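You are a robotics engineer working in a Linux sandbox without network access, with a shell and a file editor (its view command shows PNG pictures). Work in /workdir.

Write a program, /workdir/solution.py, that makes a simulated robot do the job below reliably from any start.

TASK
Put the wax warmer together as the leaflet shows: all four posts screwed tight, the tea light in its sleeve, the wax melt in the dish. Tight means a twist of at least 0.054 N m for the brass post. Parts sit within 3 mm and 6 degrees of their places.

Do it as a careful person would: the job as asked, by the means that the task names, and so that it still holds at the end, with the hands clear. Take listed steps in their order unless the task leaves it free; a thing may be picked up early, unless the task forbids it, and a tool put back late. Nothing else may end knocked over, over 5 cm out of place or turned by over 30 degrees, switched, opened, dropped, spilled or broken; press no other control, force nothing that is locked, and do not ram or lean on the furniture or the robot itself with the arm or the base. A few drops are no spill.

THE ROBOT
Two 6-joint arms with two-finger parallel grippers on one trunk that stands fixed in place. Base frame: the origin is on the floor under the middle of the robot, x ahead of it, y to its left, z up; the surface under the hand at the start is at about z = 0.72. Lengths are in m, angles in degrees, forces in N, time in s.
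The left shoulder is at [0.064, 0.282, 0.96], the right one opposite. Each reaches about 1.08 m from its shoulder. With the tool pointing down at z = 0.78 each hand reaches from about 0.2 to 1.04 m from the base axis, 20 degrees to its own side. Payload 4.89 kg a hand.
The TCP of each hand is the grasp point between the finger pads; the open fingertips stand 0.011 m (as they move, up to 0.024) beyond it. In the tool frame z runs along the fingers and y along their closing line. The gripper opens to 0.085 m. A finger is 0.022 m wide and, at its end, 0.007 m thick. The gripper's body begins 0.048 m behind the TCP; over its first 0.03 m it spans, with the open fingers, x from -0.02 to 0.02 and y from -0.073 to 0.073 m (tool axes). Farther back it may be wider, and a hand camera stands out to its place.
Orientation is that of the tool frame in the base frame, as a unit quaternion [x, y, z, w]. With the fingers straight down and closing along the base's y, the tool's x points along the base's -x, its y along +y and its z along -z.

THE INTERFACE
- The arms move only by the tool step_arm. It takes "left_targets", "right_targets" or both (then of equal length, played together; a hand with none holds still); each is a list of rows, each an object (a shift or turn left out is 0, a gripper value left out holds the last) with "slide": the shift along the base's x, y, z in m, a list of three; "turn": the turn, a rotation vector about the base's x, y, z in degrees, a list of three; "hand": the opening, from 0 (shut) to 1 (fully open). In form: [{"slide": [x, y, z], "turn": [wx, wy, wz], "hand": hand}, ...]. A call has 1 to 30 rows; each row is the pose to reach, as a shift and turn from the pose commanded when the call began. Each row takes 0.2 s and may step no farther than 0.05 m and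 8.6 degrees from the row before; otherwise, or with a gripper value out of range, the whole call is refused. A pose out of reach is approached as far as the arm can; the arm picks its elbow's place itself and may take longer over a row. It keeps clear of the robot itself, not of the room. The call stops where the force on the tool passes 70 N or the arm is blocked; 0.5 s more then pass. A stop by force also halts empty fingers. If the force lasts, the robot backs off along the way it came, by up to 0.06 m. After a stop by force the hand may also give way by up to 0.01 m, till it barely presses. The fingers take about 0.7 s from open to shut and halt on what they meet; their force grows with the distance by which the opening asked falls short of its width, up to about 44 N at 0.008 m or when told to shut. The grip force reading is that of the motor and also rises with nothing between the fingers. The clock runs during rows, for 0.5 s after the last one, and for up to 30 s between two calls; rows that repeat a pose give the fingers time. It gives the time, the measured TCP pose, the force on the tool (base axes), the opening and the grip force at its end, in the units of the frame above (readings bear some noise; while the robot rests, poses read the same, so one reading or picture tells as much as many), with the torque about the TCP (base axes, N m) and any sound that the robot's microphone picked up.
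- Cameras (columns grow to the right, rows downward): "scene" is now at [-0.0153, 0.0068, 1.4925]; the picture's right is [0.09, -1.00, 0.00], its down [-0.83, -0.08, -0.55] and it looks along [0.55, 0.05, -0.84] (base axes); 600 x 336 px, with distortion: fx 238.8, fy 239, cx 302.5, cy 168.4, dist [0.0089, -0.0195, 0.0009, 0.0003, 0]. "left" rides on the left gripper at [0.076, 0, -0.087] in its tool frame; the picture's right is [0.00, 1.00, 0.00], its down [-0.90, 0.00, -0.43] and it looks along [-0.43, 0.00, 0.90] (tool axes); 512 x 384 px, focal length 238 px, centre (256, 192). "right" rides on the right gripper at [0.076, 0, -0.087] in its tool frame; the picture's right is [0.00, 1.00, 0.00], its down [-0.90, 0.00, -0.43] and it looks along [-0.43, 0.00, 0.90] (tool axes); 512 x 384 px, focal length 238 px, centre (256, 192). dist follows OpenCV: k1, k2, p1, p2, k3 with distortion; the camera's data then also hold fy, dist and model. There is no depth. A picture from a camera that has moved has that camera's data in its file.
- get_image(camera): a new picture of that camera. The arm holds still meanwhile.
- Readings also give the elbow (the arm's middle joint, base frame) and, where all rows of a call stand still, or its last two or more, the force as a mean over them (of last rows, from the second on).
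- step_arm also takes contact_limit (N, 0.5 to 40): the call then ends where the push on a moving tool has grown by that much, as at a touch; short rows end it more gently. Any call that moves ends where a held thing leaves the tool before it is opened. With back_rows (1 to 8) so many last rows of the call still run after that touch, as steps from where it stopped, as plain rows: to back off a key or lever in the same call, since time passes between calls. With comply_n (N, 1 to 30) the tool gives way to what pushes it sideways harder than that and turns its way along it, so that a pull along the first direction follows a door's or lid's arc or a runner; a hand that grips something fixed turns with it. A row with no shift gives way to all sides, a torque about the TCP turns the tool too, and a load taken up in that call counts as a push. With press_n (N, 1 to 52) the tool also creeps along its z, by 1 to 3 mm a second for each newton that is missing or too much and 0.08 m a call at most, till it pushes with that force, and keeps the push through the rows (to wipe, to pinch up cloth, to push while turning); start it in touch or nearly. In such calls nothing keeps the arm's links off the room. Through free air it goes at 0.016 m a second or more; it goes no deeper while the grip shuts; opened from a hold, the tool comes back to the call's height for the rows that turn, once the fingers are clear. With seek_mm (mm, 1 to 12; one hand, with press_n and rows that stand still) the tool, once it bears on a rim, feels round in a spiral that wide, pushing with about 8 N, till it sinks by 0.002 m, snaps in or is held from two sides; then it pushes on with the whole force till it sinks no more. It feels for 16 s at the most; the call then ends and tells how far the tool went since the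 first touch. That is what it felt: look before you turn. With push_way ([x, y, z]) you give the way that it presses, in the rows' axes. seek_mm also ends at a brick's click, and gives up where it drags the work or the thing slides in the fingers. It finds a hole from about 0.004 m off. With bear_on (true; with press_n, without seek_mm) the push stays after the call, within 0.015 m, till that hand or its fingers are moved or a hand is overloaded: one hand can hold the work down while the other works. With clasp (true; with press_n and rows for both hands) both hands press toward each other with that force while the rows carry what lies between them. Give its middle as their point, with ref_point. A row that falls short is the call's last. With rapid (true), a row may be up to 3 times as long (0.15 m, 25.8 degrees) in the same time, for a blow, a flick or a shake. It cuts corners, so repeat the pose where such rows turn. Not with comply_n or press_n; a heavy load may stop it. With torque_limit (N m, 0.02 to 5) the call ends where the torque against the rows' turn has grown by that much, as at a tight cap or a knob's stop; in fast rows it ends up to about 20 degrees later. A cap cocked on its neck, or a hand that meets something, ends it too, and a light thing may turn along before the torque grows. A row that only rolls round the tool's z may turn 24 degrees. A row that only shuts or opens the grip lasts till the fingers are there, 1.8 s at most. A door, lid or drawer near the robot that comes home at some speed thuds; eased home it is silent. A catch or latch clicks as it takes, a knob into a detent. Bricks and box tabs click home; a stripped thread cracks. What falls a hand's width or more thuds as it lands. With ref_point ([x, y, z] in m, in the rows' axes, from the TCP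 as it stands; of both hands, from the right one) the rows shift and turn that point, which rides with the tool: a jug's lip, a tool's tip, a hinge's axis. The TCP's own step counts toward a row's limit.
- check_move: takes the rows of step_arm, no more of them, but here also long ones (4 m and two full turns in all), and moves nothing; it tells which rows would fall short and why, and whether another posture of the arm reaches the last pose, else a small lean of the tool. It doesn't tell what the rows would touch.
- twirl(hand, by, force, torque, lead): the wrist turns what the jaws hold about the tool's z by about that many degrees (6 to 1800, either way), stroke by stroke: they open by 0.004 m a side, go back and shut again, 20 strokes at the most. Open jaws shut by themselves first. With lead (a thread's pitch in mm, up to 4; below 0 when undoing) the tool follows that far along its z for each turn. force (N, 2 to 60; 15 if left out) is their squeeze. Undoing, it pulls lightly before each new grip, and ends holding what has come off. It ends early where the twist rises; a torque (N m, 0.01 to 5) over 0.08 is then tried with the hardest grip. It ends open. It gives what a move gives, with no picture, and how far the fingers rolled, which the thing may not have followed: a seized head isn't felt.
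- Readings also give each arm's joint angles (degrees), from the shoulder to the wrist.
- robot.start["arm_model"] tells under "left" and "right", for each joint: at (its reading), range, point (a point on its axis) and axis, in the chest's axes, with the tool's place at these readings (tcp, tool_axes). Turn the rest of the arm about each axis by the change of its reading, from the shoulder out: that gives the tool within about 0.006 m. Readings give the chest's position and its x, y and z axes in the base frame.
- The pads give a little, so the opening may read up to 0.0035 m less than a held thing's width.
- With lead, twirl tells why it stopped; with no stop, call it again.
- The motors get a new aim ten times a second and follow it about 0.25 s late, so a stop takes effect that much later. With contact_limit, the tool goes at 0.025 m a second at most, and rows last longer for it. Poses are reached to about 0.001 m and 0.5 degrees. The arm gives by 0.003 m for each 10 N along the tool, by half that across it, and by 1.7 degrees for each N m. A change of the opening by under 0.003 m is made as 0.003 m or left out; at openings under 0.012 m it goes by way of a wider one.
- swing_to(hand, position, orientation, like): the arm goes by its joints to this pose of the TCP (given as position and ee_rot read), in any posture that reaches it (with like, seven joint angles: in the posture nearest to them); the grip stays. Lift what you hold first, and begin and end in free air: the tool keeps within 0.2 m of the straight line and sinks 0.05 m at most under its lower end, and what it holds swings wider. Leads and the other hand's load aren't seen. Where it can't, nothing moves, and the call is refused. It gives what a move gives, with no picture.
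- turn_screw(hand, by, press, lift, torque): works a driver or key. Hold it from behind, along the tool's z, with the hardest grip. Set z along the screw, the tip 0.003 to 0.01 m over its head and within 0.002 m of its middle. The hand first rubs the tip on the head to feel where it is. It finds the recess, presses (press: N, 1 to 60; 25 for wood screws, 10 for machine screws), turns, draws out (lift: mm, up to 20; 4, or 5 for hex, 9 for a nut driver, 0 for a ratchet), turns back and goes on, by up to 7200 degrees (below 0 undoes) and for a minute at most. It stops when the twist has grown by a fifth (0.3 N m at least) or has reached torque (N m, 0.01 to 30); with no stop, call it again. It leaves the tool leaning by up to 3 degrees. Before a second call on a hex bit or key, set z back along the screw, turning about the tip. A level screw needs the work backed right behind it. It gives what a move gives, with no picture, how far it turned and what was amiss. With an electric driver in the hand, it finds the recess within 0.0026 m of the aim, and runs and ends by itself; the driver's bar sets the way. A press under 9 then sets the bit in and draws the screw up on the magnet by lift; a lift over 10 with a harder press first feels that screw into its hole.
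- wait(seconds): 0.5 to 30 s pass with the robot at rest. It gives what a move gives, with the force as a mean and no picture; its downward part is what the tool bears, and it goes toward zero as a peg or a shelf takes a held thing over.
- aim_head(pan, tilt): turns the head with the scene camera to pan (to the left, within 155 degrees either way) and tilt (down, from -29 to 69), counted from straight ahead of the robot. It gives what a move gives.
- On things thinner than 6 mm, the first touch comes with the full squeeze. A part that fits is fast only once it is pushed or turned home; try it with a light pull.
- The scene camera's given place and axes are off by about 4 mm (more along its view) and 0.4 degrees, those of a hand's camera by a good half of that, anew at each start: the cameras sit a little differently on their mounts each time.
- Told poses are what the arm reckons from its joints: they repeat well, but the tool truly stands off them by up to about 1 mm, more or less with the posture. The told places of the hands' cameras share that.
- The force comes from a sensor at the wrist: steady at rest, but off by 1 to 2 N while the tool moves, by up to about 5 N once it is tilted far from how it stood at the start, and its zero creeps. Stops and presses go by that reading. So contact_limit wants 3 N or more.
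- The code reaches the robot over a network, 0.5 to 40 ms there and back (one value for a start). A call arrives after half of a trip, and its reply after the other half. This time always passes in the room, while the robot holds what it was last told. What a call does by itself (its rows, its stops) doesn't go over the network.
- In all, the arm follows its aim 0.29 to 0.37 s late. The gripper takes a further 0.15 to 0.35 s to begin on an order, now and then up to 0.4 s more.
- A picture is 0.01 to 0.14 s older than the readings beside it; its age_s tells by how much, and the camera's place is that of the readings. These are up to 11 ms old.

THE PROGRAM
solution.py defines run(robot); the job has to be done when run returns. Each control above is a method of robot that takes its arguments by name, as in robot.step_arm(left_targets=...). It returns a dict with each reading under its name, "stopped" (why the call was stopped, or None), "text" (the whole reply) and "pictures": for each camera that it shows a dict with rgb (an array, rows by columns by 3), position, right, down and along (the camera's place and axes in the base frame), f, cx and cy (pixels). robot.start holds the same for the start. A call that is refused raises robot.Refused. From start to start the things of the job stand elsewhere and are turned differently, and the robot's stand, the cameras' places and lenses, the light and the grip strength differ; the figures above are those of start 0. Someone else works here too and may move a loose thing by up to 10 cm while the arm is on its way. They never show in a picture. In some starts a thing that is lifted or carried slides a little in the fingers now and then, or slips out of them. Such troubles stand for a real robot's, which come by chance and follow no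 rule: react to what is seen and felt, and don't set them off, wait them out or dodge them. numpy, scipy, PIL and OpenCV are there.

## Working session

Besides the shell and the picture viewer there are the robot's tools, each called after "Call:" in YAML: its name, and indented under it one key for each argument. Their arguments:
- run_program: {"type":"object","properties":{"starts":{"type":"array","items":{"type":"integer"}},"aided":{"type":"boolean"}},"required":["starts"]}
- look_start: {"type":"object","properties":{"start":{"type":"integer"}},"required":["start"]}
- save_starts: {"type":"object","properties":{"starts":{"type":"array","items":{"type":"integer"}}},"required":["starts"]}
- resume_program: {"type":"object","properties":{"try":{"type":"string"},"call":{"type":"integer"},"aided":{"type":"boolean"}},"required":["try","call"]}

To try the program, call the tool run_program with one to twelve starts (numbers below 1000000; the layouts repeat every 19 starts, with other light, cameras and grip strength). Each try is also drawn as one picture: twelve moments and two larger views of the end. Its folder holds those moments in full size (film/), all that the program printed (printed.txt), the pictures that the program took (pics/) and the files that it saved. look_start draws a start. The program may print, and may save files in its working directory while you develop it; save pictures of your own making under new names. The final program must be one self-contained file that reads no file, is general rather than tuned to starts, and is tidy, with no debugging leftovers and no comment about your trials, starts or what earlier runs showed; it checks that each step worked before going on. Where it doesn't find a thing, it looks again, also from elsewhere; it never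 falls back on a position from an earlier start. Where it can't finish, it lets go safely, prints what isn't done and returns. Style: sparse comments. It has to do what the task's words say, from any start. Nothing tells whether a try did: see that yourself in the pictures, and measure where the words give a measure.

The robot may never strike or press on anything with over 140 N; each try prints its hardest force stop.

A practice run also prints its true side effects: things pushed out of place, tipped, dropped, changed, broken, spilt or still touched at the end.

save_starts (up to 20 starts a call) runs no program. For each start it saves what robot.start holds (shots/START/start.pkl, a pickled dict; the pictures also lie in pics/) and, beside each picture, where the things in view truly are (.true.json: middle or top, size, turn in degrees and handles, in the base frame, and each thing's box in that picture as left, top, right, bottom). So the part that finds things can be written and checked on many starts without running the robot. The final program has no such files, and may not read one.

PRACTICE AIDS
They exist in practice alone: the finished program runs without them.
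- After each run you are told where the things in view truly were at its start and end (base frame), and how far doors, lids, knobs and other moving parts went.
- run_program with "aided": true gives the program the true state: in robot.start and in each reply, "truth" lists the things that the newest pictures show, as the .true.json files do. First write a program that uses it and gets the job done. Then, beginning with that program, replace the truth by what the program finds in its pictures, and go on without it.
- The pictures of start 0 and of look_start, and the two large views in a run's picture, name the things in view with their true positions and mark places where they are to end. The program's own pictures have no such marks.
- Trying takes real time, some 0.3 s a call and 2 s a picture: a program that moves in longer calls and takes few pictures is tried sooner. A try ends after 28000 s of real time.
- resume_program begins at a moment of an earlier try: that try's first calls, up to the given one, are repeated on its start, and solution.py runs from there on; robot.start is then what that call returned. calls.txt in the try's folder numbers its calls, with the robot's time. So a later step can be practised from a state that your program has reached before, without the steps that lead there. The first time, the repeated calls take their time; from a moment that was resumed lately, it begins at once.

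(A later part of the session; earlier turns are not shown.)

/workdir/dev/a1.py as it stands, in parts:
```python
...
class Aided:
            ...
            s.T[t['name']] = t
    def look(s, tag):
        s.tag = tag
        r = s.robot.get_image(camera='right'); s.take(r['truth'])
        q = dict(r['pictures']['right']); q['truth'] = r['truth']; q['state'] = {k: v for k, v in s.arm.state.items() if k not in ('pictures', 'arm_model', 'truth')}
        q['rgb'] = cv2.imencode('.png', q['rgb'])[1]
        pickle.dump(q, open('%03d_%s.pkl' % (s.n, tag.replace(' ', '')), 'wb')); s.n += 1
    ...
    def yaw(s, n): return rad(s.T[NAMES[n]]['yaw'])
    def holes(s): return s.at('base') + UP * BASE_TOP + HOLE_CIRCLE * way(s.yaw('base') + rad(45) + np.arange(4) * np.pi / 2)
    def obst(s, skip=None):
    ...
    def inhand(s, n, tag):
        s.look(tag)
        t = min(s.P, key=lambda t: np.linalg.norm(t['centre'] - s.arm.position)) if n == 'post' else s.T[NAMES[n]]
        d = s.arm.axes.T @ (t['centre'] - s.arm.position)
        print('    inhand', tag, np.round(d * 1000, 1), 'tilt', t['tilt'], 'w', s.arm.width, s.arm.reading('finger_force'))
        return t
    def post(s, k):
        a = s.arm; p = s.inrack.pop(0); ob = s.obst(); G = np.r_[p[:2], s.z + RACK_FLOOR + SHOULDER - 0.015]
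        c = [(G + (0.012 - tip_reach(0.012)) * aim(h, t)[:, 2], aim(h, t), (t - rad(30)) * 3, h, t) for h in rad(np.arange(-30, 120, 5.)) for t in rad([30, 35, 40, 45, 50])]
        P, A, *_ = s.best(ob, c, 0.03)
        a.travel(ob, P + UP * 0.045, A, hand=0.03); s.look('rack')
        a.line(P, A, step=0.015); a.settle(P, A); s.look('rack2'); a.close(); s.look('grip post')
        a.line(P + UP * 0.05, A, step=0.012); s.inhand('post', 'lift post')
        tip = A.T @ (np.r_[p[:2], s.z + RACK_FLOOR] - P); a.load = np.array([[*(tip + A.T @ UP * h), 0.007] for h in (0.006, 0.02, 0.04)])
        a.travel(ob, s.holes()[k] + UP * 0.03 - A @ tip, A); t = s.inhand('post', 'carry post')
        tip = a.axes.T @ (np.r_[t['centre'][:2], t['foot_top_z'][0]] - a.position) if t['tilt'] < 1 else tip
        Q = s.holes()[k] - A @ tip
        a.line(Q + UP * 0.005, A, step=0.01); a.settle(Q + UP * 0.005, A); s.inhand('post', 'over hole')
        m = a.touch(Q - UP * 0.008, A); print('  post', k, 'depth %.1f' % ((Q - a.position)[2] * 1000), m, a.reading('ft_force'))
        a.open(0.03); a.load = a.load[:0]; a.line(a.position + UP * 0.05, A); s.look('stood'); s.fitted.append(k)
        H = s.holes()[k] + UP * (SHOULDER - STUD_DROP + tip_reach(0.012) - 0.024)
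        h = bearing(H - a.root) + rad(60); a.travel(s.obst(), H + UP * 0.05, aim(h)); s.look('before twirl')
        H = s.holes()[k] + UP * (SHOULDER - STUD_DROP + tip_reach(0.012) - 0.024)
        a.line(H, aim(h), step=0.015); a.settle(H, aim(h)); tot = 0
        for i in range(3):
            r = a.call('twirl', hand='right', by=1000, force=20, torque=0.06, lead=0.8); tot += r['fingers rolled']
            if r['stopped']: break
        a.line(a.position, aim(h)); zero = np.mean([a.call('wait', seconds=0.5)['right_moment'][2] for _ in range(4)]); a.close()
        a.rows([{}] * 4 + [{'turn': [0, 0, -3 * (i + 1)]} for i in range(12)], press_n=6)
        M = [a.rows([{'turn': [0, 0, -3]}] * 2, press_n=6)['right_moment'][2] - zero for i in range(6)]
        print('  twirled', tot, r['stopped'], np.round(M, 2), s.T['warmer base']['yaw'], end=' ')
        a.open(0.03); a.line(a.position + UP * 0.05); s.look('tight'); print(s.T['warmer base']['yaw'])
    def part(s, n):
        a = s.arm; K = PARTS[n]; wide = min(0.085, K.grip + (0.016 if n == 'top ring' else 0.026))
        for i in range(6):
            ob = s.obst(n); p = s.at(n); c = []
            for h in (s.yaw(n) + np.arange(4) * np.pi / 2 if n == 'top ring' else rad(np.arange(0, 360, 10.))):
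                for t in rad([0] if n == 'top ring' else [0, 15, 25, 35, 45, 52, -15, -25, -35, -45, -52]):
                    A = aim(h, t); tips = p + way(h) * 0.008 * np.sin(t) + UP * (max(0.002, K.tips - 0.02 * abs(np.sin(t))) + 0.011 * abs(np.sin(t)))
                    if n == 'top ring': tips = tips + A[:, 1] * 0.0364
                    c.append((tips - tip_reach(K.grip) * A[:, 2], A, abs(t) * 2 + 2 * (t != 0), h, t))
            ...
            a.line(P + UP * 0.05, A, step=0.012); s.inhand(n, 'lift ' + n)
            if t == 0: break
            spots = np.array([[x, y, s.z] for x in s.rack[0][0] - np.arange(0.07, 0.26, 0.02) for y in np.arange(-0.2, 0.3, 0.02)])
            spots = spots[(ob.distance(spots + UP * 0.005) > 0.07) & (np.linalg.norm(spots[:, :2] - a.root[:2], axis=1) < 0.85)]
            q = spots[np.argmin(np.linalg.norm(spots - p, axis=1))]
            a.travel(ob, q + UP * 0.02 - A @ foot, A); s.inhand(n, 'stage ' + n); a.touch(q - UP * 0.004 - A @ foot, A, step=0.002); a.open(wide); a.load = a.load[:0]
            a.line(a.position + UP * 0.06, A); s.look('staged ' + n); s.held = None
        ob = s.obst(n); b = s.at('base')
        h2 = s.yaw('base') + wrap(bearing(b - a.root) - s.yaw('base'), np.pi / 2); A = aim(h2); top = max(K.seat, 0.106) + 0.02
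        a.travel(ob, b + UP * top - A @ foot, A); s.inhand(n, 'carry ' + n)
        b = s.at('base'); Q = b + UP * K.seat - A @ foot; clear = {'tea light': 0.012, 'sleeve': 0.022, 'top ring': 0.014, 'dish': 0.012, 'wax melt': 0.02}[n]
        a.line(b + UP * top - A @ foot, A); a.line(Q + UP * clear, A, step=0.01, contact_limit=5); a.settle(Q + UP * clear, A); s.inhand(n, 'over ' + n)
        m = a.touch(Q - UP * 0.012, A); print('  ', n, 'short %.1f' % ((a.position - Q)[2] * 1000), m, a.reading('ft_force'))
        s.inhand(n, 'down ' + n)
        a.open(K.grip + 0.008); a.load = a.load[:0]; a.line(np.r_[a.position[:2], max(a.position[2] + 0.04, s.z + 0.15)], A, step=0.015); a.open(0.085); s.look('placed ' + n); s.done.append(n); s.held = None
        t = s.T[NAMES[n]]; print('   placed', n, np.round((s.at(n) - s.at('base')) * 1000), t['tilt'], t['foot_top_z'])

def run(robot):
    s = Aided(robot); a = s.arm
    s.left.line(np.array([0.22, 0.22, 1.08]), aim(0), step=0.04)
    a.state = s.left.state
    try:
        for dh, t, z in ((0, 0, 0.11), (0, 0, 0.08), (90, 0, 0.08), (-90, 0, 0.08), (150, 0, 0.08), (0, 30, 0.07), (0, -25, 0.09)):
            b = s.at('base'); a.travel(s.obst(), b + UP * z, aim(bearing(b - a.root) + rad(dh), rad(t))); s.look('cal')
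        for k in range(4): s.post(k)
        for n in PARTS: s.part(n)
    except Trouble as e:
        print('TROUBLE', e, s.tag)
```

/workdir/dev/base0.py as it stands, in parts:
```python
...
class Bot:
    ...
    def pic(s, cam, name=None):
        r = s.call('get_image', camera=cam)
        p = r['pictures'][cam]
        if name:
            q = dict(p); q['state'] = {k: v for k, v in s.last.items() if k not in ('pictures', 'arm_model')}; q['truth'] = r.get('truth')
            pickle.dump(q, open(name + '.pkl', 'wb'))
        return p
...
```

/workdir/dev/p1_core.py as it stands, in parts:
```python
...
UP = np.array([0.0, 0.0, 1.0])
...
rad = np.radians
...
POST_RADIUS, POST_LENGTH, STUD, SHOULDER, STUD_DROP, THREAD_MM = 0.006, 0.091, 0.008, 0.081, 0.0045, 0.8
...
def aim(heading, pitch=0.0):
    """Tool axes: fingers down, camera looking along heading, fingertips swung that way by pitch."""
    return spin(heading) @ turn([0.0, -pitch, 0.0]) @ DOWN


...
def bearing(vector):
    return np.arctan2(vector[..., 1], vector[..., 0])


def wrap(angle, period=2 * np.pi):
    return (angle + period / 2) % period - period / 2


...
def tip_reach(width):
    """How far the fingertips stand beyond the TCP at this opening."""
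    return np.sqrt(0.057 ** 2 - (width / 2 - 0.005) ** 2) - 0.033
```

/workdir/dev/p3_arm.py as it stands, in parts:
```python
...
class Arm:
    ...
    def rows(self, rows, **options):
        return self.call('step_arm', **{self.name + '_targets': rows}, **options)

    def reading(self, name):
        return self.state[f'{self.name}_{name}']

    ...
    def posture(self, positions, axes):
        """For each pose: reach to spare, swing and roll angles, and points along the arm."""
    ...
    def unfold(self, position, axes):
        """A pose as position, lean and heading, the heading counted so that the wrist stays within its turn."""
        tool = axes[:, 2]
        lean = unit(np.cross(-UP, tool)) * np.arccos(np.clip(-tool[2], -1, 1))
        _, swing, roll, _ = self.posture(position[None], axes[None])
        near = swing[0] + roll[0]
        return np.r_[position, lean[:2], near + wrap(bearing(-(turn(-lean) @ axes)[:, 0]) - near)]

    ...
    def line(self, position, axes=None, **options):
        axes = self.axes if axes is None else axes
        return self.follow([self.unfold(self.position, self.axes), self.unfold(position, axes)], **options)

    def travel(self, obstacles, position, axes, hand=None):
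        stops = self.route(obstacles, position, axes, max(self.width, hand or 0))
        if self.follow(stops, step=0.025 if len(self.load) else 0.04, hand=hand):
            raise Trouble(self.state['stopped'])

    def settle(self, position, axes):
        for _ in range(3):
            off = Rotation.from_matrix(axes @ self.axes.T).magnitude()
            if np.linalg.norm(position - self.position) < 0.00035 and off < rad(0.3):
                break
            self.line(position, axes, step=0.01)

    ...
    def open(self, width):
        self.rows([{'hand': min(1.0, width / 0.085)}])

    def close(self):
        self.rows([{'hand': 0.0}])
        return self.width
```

View /tmp/a.png

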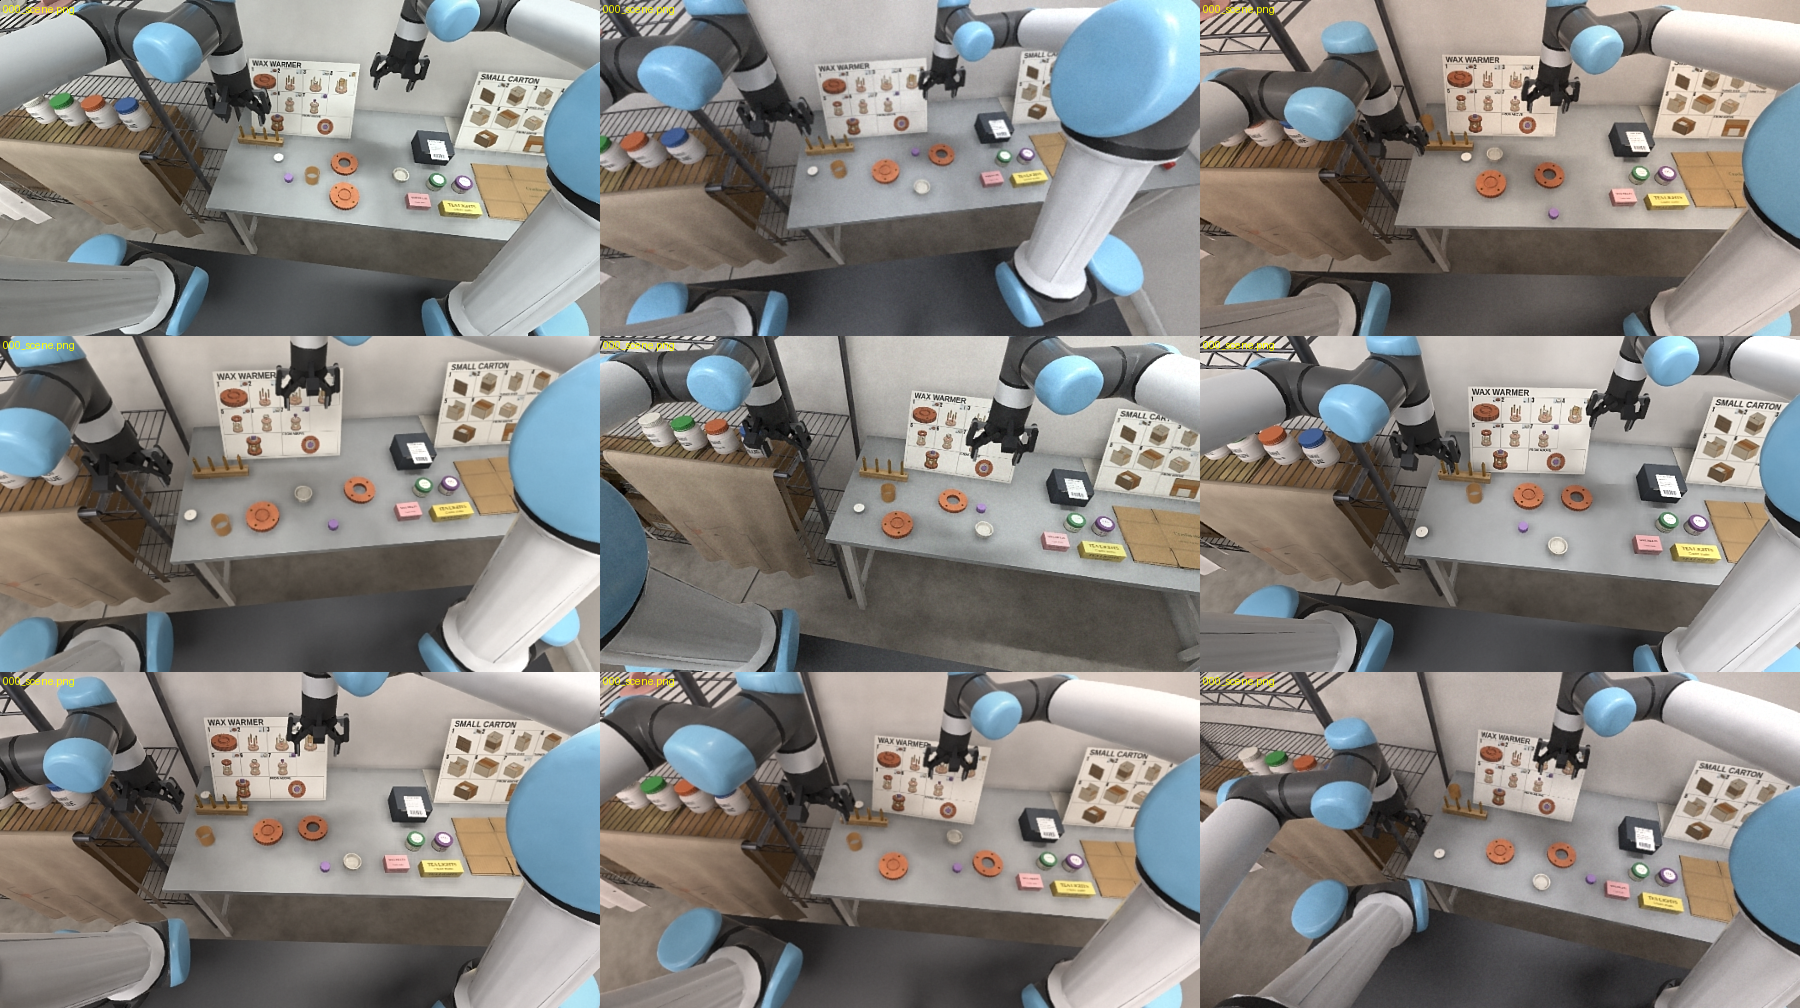

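```bash
cd /workdir; python3 - <<'E'
s=open('dev/a1.py').read()
old=s[s.index("        h = bearing(H - a.root) + rad(60); a.travel"):s.index("    def part(s, n):")]
new='''        h = a.posture(H[None], aim(0)[None])[1][0] + rad(162); a.travel(s.obst(), H + UP * 0.04, aim(h), hand=0.03); s.look('before twirl')
        H = s.holes()[k] + UP * (SHOULDER - STUD_DROP + tip_reach(0.012) - 0.024); y0 = s.T['warmer base']['yaw']; t0 = a.state['t']
        a.line(H, aim(h), step=0.015); a.settle(H, aim(h)); tot = 0; log = []; zero = a.reading('moment')[2]
        here = lambda: a.unfold(a.position, a.axes)[5]
        grip = False
        for i in range(12):
            left = np.degrees(here() - h) + 324
            if left < 60:
                a.open(0.022); d = np.degrees(h - here()); n = int(np.ceil(d / 23.5))
                a.rows([{'turn': [0, 0, d * (j + 1) / n]} for j in range(n)] + [{'turn': [0, 0, d]}]); grip = False; left = 324
            if not grip: a.close(); grip = True
            step, limit = (23, 0.07) if tot < 1150 else (11, 0.05); h0 = here()
            r = a.rows([{'turn': [0, 0, -step * (j + 1)]} for j in range(int(left / step))], torque_limit=limit, press_n=5)
            tot += np.degrees(h0 - here()); log.append((int(tot), bool(r['stopped']), round(r['t'] - t0)))
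            if r['stopped']:
                M = [round(a.rows([{'turn': [0, 0, -3]}] * 2, press_n=6)['right_moment'][2] - zero, 2) for j in range(3)]; log.append(M)
                if np.mean(M[1:]) > 0.06: break
        print('  twirled', log, y0, end=' ')
        a.open(0.03); a.line(a.position + UP * 0.05); s.look('tight'); print(s.T['warmer base']['yaw'])
'''
s=s.replace(old,new)
s=s.replace("h2 = s.yaw('base') + wrap(bearing(b - a.root) - s.yaw('base'), np.pi / 2)","h2 = bearing(b - a.root) + wrap(s.yaw('base') - bearing(b - a.root), np.pi / 2)")
s=s.replace("""        a.line(P, A, step=0.015); a.settle(P, A); s.look('rack2'); a.close(); s.look('grip post')
""","""        a.line(P, A, step=0.015); a.settle(P, A); a.close()
""")
s=s.replace("a.line(a.position + UP * 0.05, A); s.look('stood'); s.fitted","a.line(a.position + UP * 0.04, A); s.fitted")
s=s.replace("""    try:
        for dh, t, z in ((0, 0, 0.11), (0, 0, 0.08), (90, 0, 0.08), (-90, 0, 0.08), (150, 0, 0.08), (0, 30, 0.07), (0, -25, 0.09)):""",
"""    try:
        s.look('scene', 'scene')
        a.travel(s.obst(), np.array([s.rack[0][0] - 0.12, 0.05, 1.03]), aim(0)); s.look('survey'); s.look('scene', 'scene')
        for dh, t, z in ((-100, 0, 0.08), (0, 30, 0.07), (0, -25, 0.09), (100, 0, 0.08)):""")
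s=s.replace("def look(s, tag):","def look(s, tag, cam='right'):").replace("camera='right'","camera=cam").replace("r['pictures']['right']","r['pictures'][cam]")
s=s.replace("print('    inhand', tag, np.round(d * 1000, 1), 'tilt', t['tilt'], 'w', s.arm.width, s.arm.reading('finger_force'))","print('    inhand', tag, np.round(d * 1000, 1), 'tilt', t['tilt'], 'w', s.arm.width, s.arm.reading('finger_force'), s.arm.state['t'])")
s=s.replace("""        print('TROUBLE', e, s.tag)""","""        print('TROUBLE', e, s.tag)
    print('\\n' * 3)""")
open('dev/a2.py','w').write(s)
E
cat dev/p1_core.py dev/p3_arm.py dev/a2.py > solution.py; python3 -c "import solution"; cat tab.py | head -30; python3 tab.py | head -40
```

```text
import json,pickle,numpy as np
N=['warmer base','top ring','melt dish','wax melt','tea light','amber glass sleeve','brass post','wax warmer leaflet','wax melt box']
for s in range(19):
    T={}
    for c in ('scene','left','right'):
        for x in json.load(open(f'shots/{s}/pics/000_{c}.true.json'))['things']:
            T.setdefault(x['name'],x)
            if 'size' not in x and c=='scene': print('      ',x)
    d=pickle.load(open(f'shots/{s}/start.pkl','rb'))
    print(s,' | '.join(f"{n.split()[-1]} {T[n]['centre'][0]:.3f},{T[n]['centre'][1]:.3f}"+(f" y{T[n]['yaw']:.0f}" if n in('warmer base','wax warmer leaflet','brass post') else '') if n in T else '-' for n in N), 'z',T['warmer base']['foot_top_z'][0])
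0 base 0.434,0.095 y-151 | ring 0.433,-0.129 | dish 0.465,-0.252 | melt 0.554,-0.022 | light 0.506,0.206 | sleeve 0.428,0.340 | post 0.590,0.337 y-90 | leaflet 0.724,0.145 y-94 | box 0.375,-0.335 z 0.72
1 base 0.420,-0.085 y-175 | ring 0.566,-0.082 | dish 0.530,-0.289 | melt 0.473,0.122 | light 0.561,0.176 | sleeve 0.485,0.036 | post 0.640,0.337 y-90 | leaflet 0.790,0.108 y-88 | box 0.425,-0.335 z 0.72
2 base 0.508,0.001 y40 | ring 0.566,-0.228 | dish 0.421,-0.125 | melt 0.588,-0.126 | light 0.540,0.275 | sleeve 0.529,0.175 | post 0.640,0.287 y-90 | leaflet 0.795,0.016 y-90 | box 0.425,-0.385 z 0.72
3 base 0.475,0.048 y87 | ring 0.516,-0.155 | dish 0.598,0.039 | melt 0.367,-0.155 | light 0.588,0.142 | sleeve 0.749,0.313 | post 0.640,0.287 y-90 | leaflet 0.797,0.015 y-91 | box 0.425,-0.385 z 0.72
4 base 0.431,-0.014 y-118 | ring 0.485,-0.179 | dish 0.334,-0.172 | melt 0.599,-0.231 | light 0.373,0.099 | sleeve 0.485,0.110 | post 0.590,0.287 y-90 | leaflet 0.752,0.030 y-89 | box 0.375,-0.385 z 0.72
5 base 0.449,0.075 y104 | ring 0.528,-0.252 | dish 0.521,-0.061 | melt 0.400,-0.143 | light 0.472,0.299 | sleeve 0.422,0.198 | post 0.640,0.287 y-90 | leaflet 0.793,-0.006 y-92 | - z 0.72
6 base 0.588,0.067 y-41 | ring 0.555,-0.139 | dish 0.432,-0.009 | melt 0.428,-0.111 | light 0.511,0.344 | sleeve 0.502,0.203 | post 0.640,0.337 y-90 | leaflet 0.797,0.080 y-89 | box 0.425,-0.335 z 0.72
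       {'name': 'brown apron', 'centre': [0.48, 0.679, 0.74], 'corners': [[0.497, 0.423, 0.993], [0.498, 0.935, 0.966], [0.465, 0.934, 0.982], [0.465, 0.425, 0.98]], 'top_z': 1.004, 'own_corners': [[0.461, 0.911, 0.435], [0.474, 0.445, 0.435], [0.499, 0.429, 0.494], [0.496, 0.936, 0.491]], 'lies_open': 0.07, 'box': [3, 112, 218, 243]}
7 base 0.563,0.121 y-28 | ring 0.703,-0.058 | dish 0.585,-0.163 | melt 0.682,-0.157 | light 0.609,0.265 | sleeve 0.689,0.177 | post 0.790,0.287 y-90 | - | box 0.575,-0.385 z 0.72
8 base 0.519,-0.181 y149 | ring 0.672,-0.185 | dish 0.557,0.067 | melt 0.598,-0.072 | light 0.500,0.337 | sleeve 0.677,-0.040 | post 0.690,0.337 y-90 | - | box 0.475,-0.335 z 0.72
9 base 0.578,-0.019 y13 | ring 0.589,-0.184 | dish 0.392,-0.117 | melt 0.451,-0.009 | light 0.399,0.306 | sleeve 0.561,0.165 | post 0.640,0.287 y-90 | leaflet 0.784,-0.003 y-86 | box 0.425,-0.385 z 0.72
10 base 0.555,-0.080 y156 | ring 0.713,-0.084 | dish 0.652,0.060 | melt 0.662,-0.253 | light 0.515,0.132 | sleeve 0.508,0.245 | post 0.740,0.287 y-90 | leaflet 0.896,0.015 y-90 | box 0.525,-0.385 z 0.72
11 base 0.546,0.136 y-110 | ring 0.568,-0.020 | dish 0.428,-0.147 | melt 0.412,-0.060 | light 0.713,0.393 | sleeve 0.515,0.344 | post 0.640,0.387 y-90 | leaflet 0.792,0.144 y-88 | box 0.425,-0.285 z 0.72
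12 base 0.541,0.186 y104 | ring 0.556,-0.169 | dish 0.474,-0.006 | melt 0.372,-0.095 | light 0.605,-0.002 | sleeve 0.433,0.305 | post 0.640,0.387 y-90 | leaflet 0.787,0.052 y-94 | box 0.425,-0.285 z 0.72
13 base 0.542,0.106 y93 | ring 0.647,-0.040 | dish 0.449,-0.194 | melt 0.576,-0.180 | light 0.475,-0.044 | sleeve 0.570,0.271 | post 0.690,0.337 y-90 | leaflet 0.844,0.044 y-88 | box 0.475,-0.335 z 0.72
14 base 0.398,0.077 y-70 | ring 0.441,-0.257 | dish 0.540,-0.141 | melt 0.411,-0.148 | light 0.676,0.255 | sleeve 0.480,0.231 | post 0.590,0.287 y-90 | leaflet 0.731,-0.022 y-95 | - z 0.72
15 base 0.451,-0.006 y104 | ring 0.640,-0.095 | dish 0.570,-0.222 | melt 0.587,0.049 | light 0.666,0.099 | sleeve 0.565,0.164 | post 0.690,0.337 y-90 | leaflet 0.843,0.097 y-90 | box 0.475,-0.335 z 0.72
16 base 0.655,0.055 y-160 | ring 0.645,-0.280 | dish 0.478,-0.096 | melt 0.527,-0.300 | light 0.528,0.096 | sleeve 0.583,0.222 | post 0.690,0.287 y-90 | leaflet 0.846,0.015 y-90 | box 0.475,-0.385 z 0.72
17 base 0.515,0.117 y176 | ring 0.542,-0.058 | dish 0.427,-0.082 | melt 0.355,-0.008 | light 0.407,0.290 | sleeve 0.507,0.328 | post 0.590,0.387 y-90 | leaflet 0.738,0.104 y-91 | box 0.375,-0.285 z 0.72
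18 base 0.439,0.128 y169 | ring 0.477,-0.095 | dish 0.348,-0.037 | melt 0.401,-0.202 | light 0.378,0.343 | sleeve 0.683,0.391 | post 0.590,0.387 y-90 | leaflet 0.744,0.089 y-91 | box 0.375,-0.285 z 0.72
```

Call:
run_program:
  starts: [3,11,16]
  aided: true

```text
start 3: the program ran to its end; ended at 550 s after 318 calls; force stops 0; side effects: none; picture: runs/012_start3/film.png
truly, at the start (base frame, m): warmer base middle [0.475, 0.048, 0.733], turned 87.0 degrees; tea light middle [0.588, 0.142, 0.728], turned 49.0 degrees; amber glass sleeve middle [0.749, 0.313, 0.743], turned -121.0 degrees; top ring middle [0.516, -0.155, 0.727], turned 19.0 degrees; melt dish middle [0.598, 0.039, 0.732], turned 49.0 degrees; wax melt middle [0.367, -0.155, 0.73], turned 6.0 degrees; brass post middle [0.64, 0.287, 0.769], turned -90.0 degrees; brass post middle [0.64, 0.239, 0.769], turned -90.0 degrees; brass post middle [0.64, 0.191, 0.769], turned -90.0 degrees; brass post middle [0.64, 0.143, 0.769], turned -90.0 degrees; wax warmer leaflet middle [0.797, 0.015, 0.848], turned -91.0 degrees; wax melt box middle [0.425, -0.385, 0.736], turned -88.0 degrees; address label middle [0.618, -0.465, 0.795], turned -90.0 degrees; cedar candle tin middle [0.51, -0.46, 0.741], turned -90.0 degrees; lid middle [0.58, 0.653, 0.929], turned -90.0 degrees; label feeder middle [0.656, -0.465, 0.757], turned -90.0 degrees
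truly, at the end (base frame, m): warmer base middle [0.477, 0.047, 0.733], turned 85.0 degrees; tea light middle [0.478, 0.046, 0.748], turned 133.0 degrees; amber glass sleeve middle [0.478, 0.047, 0.763], turned -77.0 degrees; top ring middle [0.477, 0.047, 0.82], turned 85.0 degrees; melt dish middle [0.478, 0.047, 0.831], turned -5.0 degrees; wax melt middle [0.477, 0.046, 0.843], turned 71.0 degrees; brass post middle [0.508, 0.072, 0.778], turned -83.0 degrees; brass post middle [0.502, 0.016, 0.778], turned -90.0 degrees; brass post middle [0.446, 0.021, 0.778], turned -88.0 degrees; brass post middle [0.451, 0.078, 0.778], turned -82.0 degrees; wax warmer leaflet middle [0.797, 0.015, 0.848], turned -91.0 degrees
ight [-0.4  0.2 21.8] tilt 0 w 0.0376 31.6 384.6
    inhand lift tea light [-0.2 -0.1 21.9] tilt 1 w 0.0376 31.6 386.7
    inhand carry tea light [-0.3 -0.7 21.7] tilt 0 w 0.0376 31.7 391.1
    inhand over tea light [ 0.4 -0.1 22. ] tilt 0 w 0.0376 31.5 401.2
   tea light short -0.1 True [-0.1, -0.2, 0.2]
    inhand down tea light [-0.  -0.3 21.7] tilt 0 w 0.0376 30.8 404.0
   placed tea light [0. 0. 0.] 0 [0.74, 0.756]
    grasp [70. 25.] free 0.009
    inhand grip sleeve [ 3.2 -0.5 19.6] tilt 0 w 0.0532 31.8 419.7
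    inhand lift sleeve [ 3.1 -0.5 19.3] tilt 1 w 0.0532 31.5 421.9
    inhand stage sleeve [ 3.3 -0.5 19.4] tilt 0 w 0.0532 31.8 425.1
    grasp [40.  0.] free 0.037
    inhand grip sleeve [-0.8 -0.5 25.1] tilt 0 w 0.054 31.4 439.7
    inhand lift sleeve [-0.7 -0.6 25.2] tilt 0 w 0.054 31.7 441.8
    inhand carry sleeve [ 0.2 -1.3 24.6] tilt 1 w 0.054 31.7 446.0
    inhand over sleeve [-0.4 -0.5 25.3] tilt 0 w 0.054 31.5 455.7
   sleeve short 0.3 True [-0.4, -0.2, 0.1]
    inhand down sleeve [-0.1 -1.1 24.9] tilt 0 w 0.054 31.8 459.7
   placed sleeve [0. 0. 0.] 0 [0.74, 0.786]
    grasp [19.  0.] free 0.034
    inhand grip top ring [ -1.1 -36.7  16.4] tilt 0 w 0.0308 31.6 474.5
    inhand lift top ring [ -1.1 -36.7  17.3] tilt 0 w 0.0308 32.2 476.7
    inhand carry top ring [  0.1 -36.6  16.6] tilt 0 w 0.0308 31.9 480.6
    inhand over top ring [ -0.3 -37.2  16.8] tilt 0 w 0.0308 32.1 485.2
   top ring short -0.8 True [-0.5, -0.6, -1.7]
    inhand down top ring [ -0.2 -36.7  17.3] tilt 0 w 0.0308 30.7 488.3
   placed top ring [0. 0. 0.] 0 [0.812, 0.827]
    grasp [140.   0.] free 0.017
    inhand grip dish [-0.2 -0.5 16.8] tilt 0 w 0.058 31.3 502.6
    inhand lift dish [ 0.2  0.3 16.8] tilt 0 w 0.058 31.0 504.8
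    inhand carry dish [-0.2 -0.7 17.2] tilt 1 w 0.058 31.8 508.4
    inhand over dish [-0.7 -1.1 16.8] tilt 0 w 0.058 31.4 515.2
   dish short -2.4 True [0.0, 0.1, 0.5]
    inhand down dish [-0.1 -0.7 17.3] tilt 0 w 0.058 31.2 518.4
   placed dish [1. 0. 0.] 0 [0.819, 0.843]
    grasp [20.  0.] free 0.045
    inhand grip wax melt [-0.  -0.4 24.3] tilt 0 w 0.032 32.1 531.4
    inhand lift wax melt [ 0.8 -0.4 24.3] tilt 1 w 0.032 31.8 533.5
    inhand carry wax melt [ 0.9 -0.7 24.2] tilt 0 w 0.032 31.6 537.9
    inhand over wax melt [ 1.3 -0.1 24. ] tilt 1 w 0.032 32.1 541.9
   wax melt short 1.5 True [-0.1, -0.4, 0.3]
    inhand down wax melt [ 1.1 -0.3 24.4] tilt 1 w 0.032 32.1 545.7
   placed wax melt [ 0. -1.  0.] 0 [0.833, 0.853]

start 11: the program ran to its end; ended at 542 s after 329 calls; force stops 0; side effects: none; picture: runs/012_start11/film.png
truly, at the start (base frame, m): warmer base middle [0.546, 0.136, 0.733], turned -110.0 degrees; tea light middle [0.713, 0.393, 0.728], turned -89.0 degrees; amber glass sleeve middle [0.515, 0.344, 0.743], turned -94.0 degrees; top ring middle [0.568, -0.02, 0.727], turned -86.0 degrees; melt dish middle [0.428, -0.147, 0.732], turned -114.0 degrees; wax melt middle [0.412, -0.06, 0.73], turned 147.0 degrees; brass post middle [0.64, 0.387, 0.769], turned -90.0 degrees; brass post middle [0.64, 0.339, 0.769], turned -90.0 degrees; brass post middle [0.64, 0.291, 0.769], turned -90.0 degrees; brass post middle [0.64, 0.243, 0.769], turned -90.0 degrees; wax warmer leaflet middle [0.792, 0.144, 0.848], turned -88.0 degrees; lid middle [0.58, 0.753, 0.929], turned -90.0 degrees; pigment jar middle [0.58, 0.753, 0.884], turned -90.0 degrees; address label middle [0.618, -0.365, 0.795], turned -90.0 degrees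; wax melt box middle [0.425, -0.285, 0.736], turned -88.0 degrees
truly, at the end (base frame, m): warmer base middle [0.547, 0.136, 0.733], turned -110.0 degrees; tea light middle [0.547, 0.136, 0.748], turned -101.0 degrees; amber glass sleeve middle [0.547, 0.136, 0.763], turned -75.0 degrees; top ring middle [0.547, 0.136, 0.82], turned -110.0 degrees; melt dish middle [0.547, 0.136, 0.831], turned -84.0 degrees; wax melt middle [0.547, 0.136, 0.843], turned -173.0 degrees; brass post middle [0.51, 0.119, 0.778], turned -84.0 degrees; brass post middle [0.53, 0.172, 0.778], turned -80.0 degrees; brass post middle [0.583, 0.152, 0.778], turned -86.0 degrees; brass post middle [0.563, 0.099, 0.778], turned -84.0 degrees; wax warmer leaflet middle [0.804, 0.134, 0.848], turned -91.0 degrees
[ 3.2 -0.8 20. ] tilt 0 w 0.0382 25.7 388.1
    inhand lift tea light [ 2.5 -0.2 20.5] tilt 1 w 0.0382 25.5 390.1
    inhand stage tea light [ 2.9 -0.3 20.1] tilt 1 w 0.0382 25.8 394.2
    grasp [80.  0.] free 0.032
    inhand grip tea light [-1.   0.1 21.6] tilt 0 w 0.0374 25.9 408.9
    inhand lift tea light [ 0.  -0.  27.2] tilt 0 w 0.0374 25.8 411.0
    inhand carry tea light [-0.3  0.6 26.5] tilt 0 w 0.0374 25.5 414.3
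    inhand over tea light [-1.   0.1 26.8] tilt 0 w 0.0374 25.5 424.1
   tea light short 5.3 True [1.2, 0.2, 0.8]
    inhand down tea light [-0.  -0.1 27.1] tilt 0 w 0.0374 25.8 426.1
   placed tea light [0. 0. 0.] 0 [0.74, 0.756]
    grasp [50.  0.] free 0.065
    inhand grip sleeve [ 0.3 -0.1 24.6] tilt 0 w 0.0533 25.5 439.4
    inhand lift sleeve [-0.1 -0.3 24.4] tilt 0 w 0.0533 25.2 441.4
    inhand carry sleeve [ 0.  -0.1 24.2] tilt 0 w 0.0533 25.9 445.3
    inhand over sleeve [ 0.1  0.3 25.1] tilt 0 w 0.0533 26.0 454.6
   sleeve short 0.3 True [0.7, 0.6, 1.0]
    inhand down sleeve [ 0.3 -0.1 24.9] tilt 0 w 0.0533 25.5 458.9
   placed sleeve [0. 0. 0.] 0 [0.74, 0.786]
    grasp [94.  0.] free 0.034
    inhand grip top ring [  0.2 -35.9  16.9] tilt 0 w 0.031 25.8 471.1
    inhand lift top ring [  0.2 -36.3  17.9] tilt 0 w 0.031 26.0 473.2
    inhand carry top ring [  0.3 -36.8  17.7] tilt 1 w 0.031 25.6 476.7
    inhand over top ring [  0.  -36.5  17.4] tilt 0 w 0.031 26.3 479.7
   top ring short -0.3 True [1.2, 0.3, -1.4]
    inhand down top ring [ -0.1 -36.7  17.8] tilt 0 w 0.031 25.9 482.8
   placed top ring [0. 0. 0.] 0 [0.812, 0.827]
    grasp [40.  0.] free 0.026
    inhand grip dish [ 0.1 -0.3 16.6] tilt 0 w 0.0576 25.4 495.2
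    inhand lift dish [-0.5 -0.6 16.8] tilt 0 w 0.0576 25.6 497.3
    inhand carry dish [-0.1 -0.3 16.6] tilt 0 w 0.0576 25.3 502.0
    inhand over dish [ 0.1 -0.  17. ] tilt 0 w 0.0576 25.5 506.0
   dish short -2.7 True [0.9, 1.0, 1.0]
    inhand down dish [-0.1 -0.2 17. ] tilt 0 w 0.0576 25.3 509.2
   placed dish [0. 0. 0.] 0 [0.819, 0.843]
    grasp [30.  0.] free 0.045
    inhand grip wax melt [ 0.  -0.1 24.3] tilt 0 w 0.0317 25.3 521.1
    inhand lift wax melt [ 0.8  0.4 24.1] tilt 0 w 0.0317 25.5 523.1
    inhand carry wax melt [ 0.9 -0.5 24.7] tilt 0 w 0.0317 25.8 527.4
    inhand over wax melt [ 0.6  0.2 24.5] tilt 1 w 0.0317 25.8 533.6
   wax melt short 1.6 True [1.0, 1.0, 1.5]
    inhand down wax melt [ 0.1 -0.2 24.5] tilt 0 w 0.0317 25.5 537.4
   placed wax melt [0. 0. 0.] 0 [0.833, 0.853]

start 16: the program ran to its end; ended at 481 s after 274 calls; force stops 0; side effects: none; picture: runs/012_start16/film.png
truly, at the start (base frame, m): warmer base middle [0.655, 0.055, 0.733], turned -160.0 degrees; tea light middle [0.528, 0.096, 0.728], turned -176.0 degrees; amber glass sleeve middle [0.583, 0.222, 0.743], turned -4.0 degrees; top ring middle [0.645, -0.28, 0.727], turned -47.0 degrees; melt dish middle [0.478, -0.096, 0.732], turned 26.0 degrees; wax melt middle [0.527, -0.3, 0.73], turned -86.0 degrees; brass post middle [0.69, 0.287, 0.769], turned -90.0 degrees; brass post middle [0.69, 0.239, 0.769], turned -90.0 degrees; brass post middle [0.69, 0.191, 0.769], turned -90.0 degrees; brass post middle [0.69, 0.143, 0.769], turned -90.0 degrees; wax warmer leaflet middle [0.846, 0.015, 0.848], turned -90.0 degrees; wax melt box middle [0.475, -0.385, 0.736], turned -88.0 degrees; address label middle [0.668, -0.465, 0.795], turned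 -90.0 degrees; cedar candle tin middle [0.56, -0.46, 0.741], turned -90.0 degrees; label feeder middle [0.706, -0.465, 0.757], turned -90.0 degrees
truly, at the end (base frame, m): warmer base middle [0.657, 0.056, 0.733], turned -162.0 degrees; tea light middle [0.657, 0.055, 0.748], turned 163.0 degrees; amber glass sleeve middle [0.657, 0.056, 0.763], turned -25.0 degrees; top ring middle [0.657, 0.056, 0.82], turned -72.0 degrees; melt dish middle [0.493, -0.129, 0.732], turned 34.0 degrees; wax melt middle [0.527, -0.3, 0.73], turned -86.0 degrees; brass post middle [0.621, 0.074, 0.778], turned -88.0 degrees; brass post middle [0.675, 0.092, 0.778], turned -80.0 degrees; brass post middle [0.693, 0.038, 0.778], turned -85.0 degrees; brass post middle [0.639, 0.02, 0.778], turned -75.0 degrees; wax melt box middle [0.475, -0.385, 0.736], turned -88.0 degrees; wax warmer leaflet middle [0.846, 0.015, 0.848], turned -90.0 degrees; cedar candle tin middle [0.56, -0.46, 0.741], turned -90.0 degrees; address label middle [0.668, -0.465, 0.795], turned -90.0 degrees
0
    grasp [70. 30.] free 0.025
    inhand lift post [ 9.8 -0.4 29.9] tilt 1 w 0.012 39.5 204.6
    inhand carry post [10.2 -0.  29.9] tilt 0 w 0.012 39.8 206.9
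    inhand over hole [10.2 -0.2 29.9] tilt 0 w 0.012 39.7 208.7
  post 2 depth 4.2 True [0.3, -0.7, 0.6]
  twirled [(322, False, 13), (644, False, 24), (966, False, 34), (1288, False, 46), (1422, True, 57), [0.06, 0.06, 0.07]] -160.0 -161.0
    grasp [40. 30.] free 0.030
    inhand lift post [10.1 -0.3 29.2] tilt 1 w 0.012 39.9 295.1
    inhand carry post [10.1 -0.5 29.5] tilt 0 w 0.012 39.7 298.1
    inhand over hole [10.4 -0.8 29.5] tilt 0 w 0.012 39.8 303.8
  post 3 depth 4.6 True [1.5, -1.3, 1.0]
  twirled [(322, False, 10), (643, False, 20), (966, False, 31), (1288, False, 42), (1430, True, 52), [0.05, 0.08, 0.08]] -161.0 -161.0
    grasp [40.  0.] free 0.033
    inhand grip tea light [-0.1  0.1 21.5] tilt 0 w 0.0381 39.9 381.4
    inhand lift tea light [-0.1 -0.1 21.5] tilt 0 w 0.0381 39.8 383.5
    inhand carry tea light [ 0.1 -0.  21.6] tilt 1 w 0.0381 39.5 386.9
    inhand over tea light [ 0.3 -0.7 21.4] tilt 0 w 0.0381 39.6 397.0
   tea light short -0.3 True [0.3, 0.3, 0.8]
    inhand down tea light [ 0.1 -0.7 21.5] tilt 0 w 0.0381 39.3 399.7
   placed tea light [ 0. -1.  0.] 0 [0.74, 0.756]
    grasp [40.  0.] free 0.054
    inhand grip sleeve [ 0.5 -0.8 24.5] tilt 0 w 0.054 39.9 413.0
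    inhand lift sleeve [ 0.5 -0.7 24.4] tilt 0 w 0.054 39.6 415.1
    inhand carry sleeve [ 0.8 -0.3 23.9] tilt 0 w 0.054 39.8 418.9
    inhand over sleeve [-0.  -0.2 24.9] tilt 1 w 0.054 39.8 428.6
   sleeve short -0.1 True [0.2, 0.0, 0.6]
    inhand down sleeve [-0.   0.  24.5] tilt 0 w 0.054 39.7 432.8
   placed sleeve [0. 0. 0.] 0 [0.74, 0.786]
    grasp [43.  0.] free 0.034
    inhand grip top ring [ -0.2 -36.4  17.3] tilt 0 w 0.0309 40.2 446.5
    inhand lift top ring [ -0.3 -36.8  17.5] tilt 0 w 0.0309 39.1 448.6
    inhand carry top ring [  0.3 -37.2  18.3] tilt 0 w 0.0309 39.5 453.6
    inhand over top ring [ -0.2 -36.9  17.5] tilt 0 w 0.0309 40.0 460.8
   top ring short -0.6 True [-0.4, 0.1, 0.9]
    inhand down top ring [ -0.6 -36.7  17.5] tilt 0 w 0.0309 40.1 464.0
   placed top ring [0. 0. 0.] 0 [0.812, 0.827]
    grasp [20.  0.] free 0.048
    inhand grip dish [-0.   0.2 16.6] tilt 0 w 0.0576 39.2 477.3
    inhand lift dish [-0.3 -0.1 16.8] tilt 1 w 0.0576 39.5 479.5
TROUBLE stopped in row 5 (right hand): the held thing left the tool; the commanded pose is now the measured one lift dish
```

```bash
cd /workdir; for s in 3 11 16; do echo == $s; grep -E "twirled|depth|grasp|MOVED" runs/012_start$s/printed.txt | cut -c1-260; done; grep -c . runs/012_start3/calls.txt; ls runs/012_start11
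```

```text
== 3
    grasp [70. 30.] free 0.025
  post 0 depth 0.3 True [2.7, -1.4, -1.5]
  twirled [(322, False, 12), (644, False, 22), (966, False, 34), (1288, False, 46), (1425, True, 57), [0.06, 0.06, 0.08]] 87.0 86.0
    grasp [70. 30.] free 0.025
  post 1 depth 4.5 True [1.6, -1.7, -0.5]
  twirled [(322, False, 7), (643, False, 18), (966, False, 30), (1288, False, 40), (1427, True, 52), [0.07, 0.09, 0.08]] 87.0 87.0
    grasp [70. 30.] free 0.025
  post 2 depth 4.4 True [2.2, -1.2, -0.5]
  twirled [(322, False, 12), (644, False, 23), (966, False, 34), (1287, False, 45), (1430, True, 55), [0.08, 0.1, 0.08]] 87.0 87.0
    grasp [40. 30.] free 0.030
  post 3 depth 4.1 True [2.1, -1.7, -0.6]
  twirled [(321, False, 12), (643, False, 23), (965, False, 34), (1287, False, 45), (1426, True, 56), [0.07, 0.08, 0.05]] 86.0 84.0
    grasp [0. 0.] free 0.023
    grasp [70. 25.] free 0.009
    grasp [40.  0.] free 0.037
    grasp [19.  0.] free 0.034
    grasp [140.   0.] free 0.017
    grasp [20.  0.] free 0.045
== 11
    grasp [70. 30.] free 0.025
  post 0 depth 5.0 True [-0.6, 0.2, 1.9]
  twirled [(322, False, 10), (644, False, 21), (966, False, 31), (1288, False, 44), (1424, True, 54), [0.06, 0.08, 0.07]] -109.0 -109.0
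    grasp [70. 30.] free 0.025
  post 1 depth 4.6 True [-0.1, 0.6, 2.7]
  twirled [(321, False, 8), (644, False, 19), (966, False, 29), (1287, False, 40), (1403, True, 51), [0.01, 0.0, 0.0], (1421, True, 55), [0.07, 0.07, 0.07]] -109.0 -110.0
    grasp [70. 30.] free 0.025
  post 2 depth 4.1 True [-0.7, 0.7, 2.2]
  twirled [(322, False, 10), (644, False, 20), (966, False, 31), (1288, False, 43), (1423, True, 55), [0.05, 0.05, 0.07]] -110.0 -111.0
    grasp [45. 30.] free 0.030
  post 3 depth 4.5 True [-1.6, 0.7, 3.0]
  twirled [(321, False, 11), (643, False, 23), (965, False, 34), (1287, False, 44), (1427, True, 55), [0.06, 0.07, 0.07]] -111.0 -110.0
    grasp [40. 35.] free -0.024
    grasp [80.  0.] free 0.032
    grasp [50.  0.] free 0.065
    grasp [94.  0.] free 0.034
    grasp [40.  0.] free 0.026
    grasp [30.  0.] free 0.045
== 16
    grasp [70. 30.] free 0.025
  post 0 depth -6.6 True [-0.2, -0.4, 1.8]
  twirled [(322, False, 9), (644, False, 20), (965, False, 31), (1288, False, 42), (1418, True, 53), [0.05, 0.06, 0.08]] -160.0 -160.0
    grasp [70. 30.] free 0.025
  post 1 depth 4.9 True [0.1, -0.8, 0.8]
  twirled [(322, False, 8), (644, False, 19), (966, False, 30), (1288, False, 41), (1426, True, 51), [0.06, 0.07, 0.08]] -160.0 -160.0
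    grasp [70. 30.] free 0.025
  post 2 depth 4.2 True [0.3, -0.7, 0.6]
  twirled [(322, False, 13), (644, False, 24), (966, False, 34), (1288, False, 46), (1422, True, 57), [0.06, 0.06, 0.07]] -160.0 -161.0
    grasp [40. 30.] free 0.030
  post 3 depth 4.6 True [1.5, -1.3, 1.0]
  twirled [(322, False, 10), (643, False, 20), (966, False, 31), (1288, False, 42), (1430, True, 52), [0.05, 0.08, 0.08]] -161.0 -161.0
    grasp [40.  0.] free 0.033
    grasp [40.  0.] free 0.054
    grasp [43.  0.] free 0.034
    grasp [20.  0.] free 0.048
318
000_scene.pkl
001_survey.pkl
002_scene.pkl
003_cal.pkl
004_cal.pkl
005_cal.pkl
006_cal.pkl
007_rack.pkl
008_liftpost.pkl
009_carrypost.pkl
010_overhole.pkl
011_beforetwirl.pkl
012_tight.pkl
013_rack.pkl
014_liftpost.pkl
015_carrypost.pkl
016_overhole.pkl
017_beforetwirl.pkl
018_tight.pkl
019_rack.pkl
020_liftpost.pkl
021_carrypost.pkl
022_overhole.pkl
023_beforetwirl.pkl
024_tight.pkl
025_rack.pkl
026_liftpost.pkl
027_carrypost.pkl
028_overhole.pkl
029_beforetwirl.pkl
030_tight.pkl
031_seetealight.pkl
032_neartealight.pkl
033_griptealight.pkl
034_lifttealight.pkl
035_stagetealight.pkl
036_stagedtealight.pkl
037_seetealight.pkl
038_neartealight.pkl
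039_griptealight.pkl
040_lifttealight.pkl
041_carrytealight.pkl
042_overtealight.pkl
043_downtealight.pkl
044_placedtealight.pkl
045_seesleeve.pkl
046_nearsleeve.pkl
047_gripsleeve.pkl
048_liftsleeve.pkl
049_carrysleeve.pkl
050_oversleeve.pkl
051_downsleeve.pkl
052_placedsleeve.pkl
053_seetopring.pkl
054_neartopring.pkl
055_griptopring.pkl
056_lifttopring.pkl
057_carrytopring.pkl
058_overtopring.pkl
059_downtopring.pkl
060_placedtopring.pkl
061_seedish.pkl
062_neardish.pkl
063_gripdish.pkl
064_liftdish.pkl
065_carrydish.pkl
066_overdish.pkl
067_downdish.pkl
068_placeddish.pkl
069_seewaxmelt.pkl
070_nearwaxmelt.pkl
071_gripwaxmelt.pkl
072_liftwaxmelt.pkl
073_carrywaxmelt.pkl
074_overwaxmelt.pkl
075_downwaxmelt.pkl
076_placedwaxmelt.pkl
calls.txt
film
film.png
pics
printed.txt
solution.py
```

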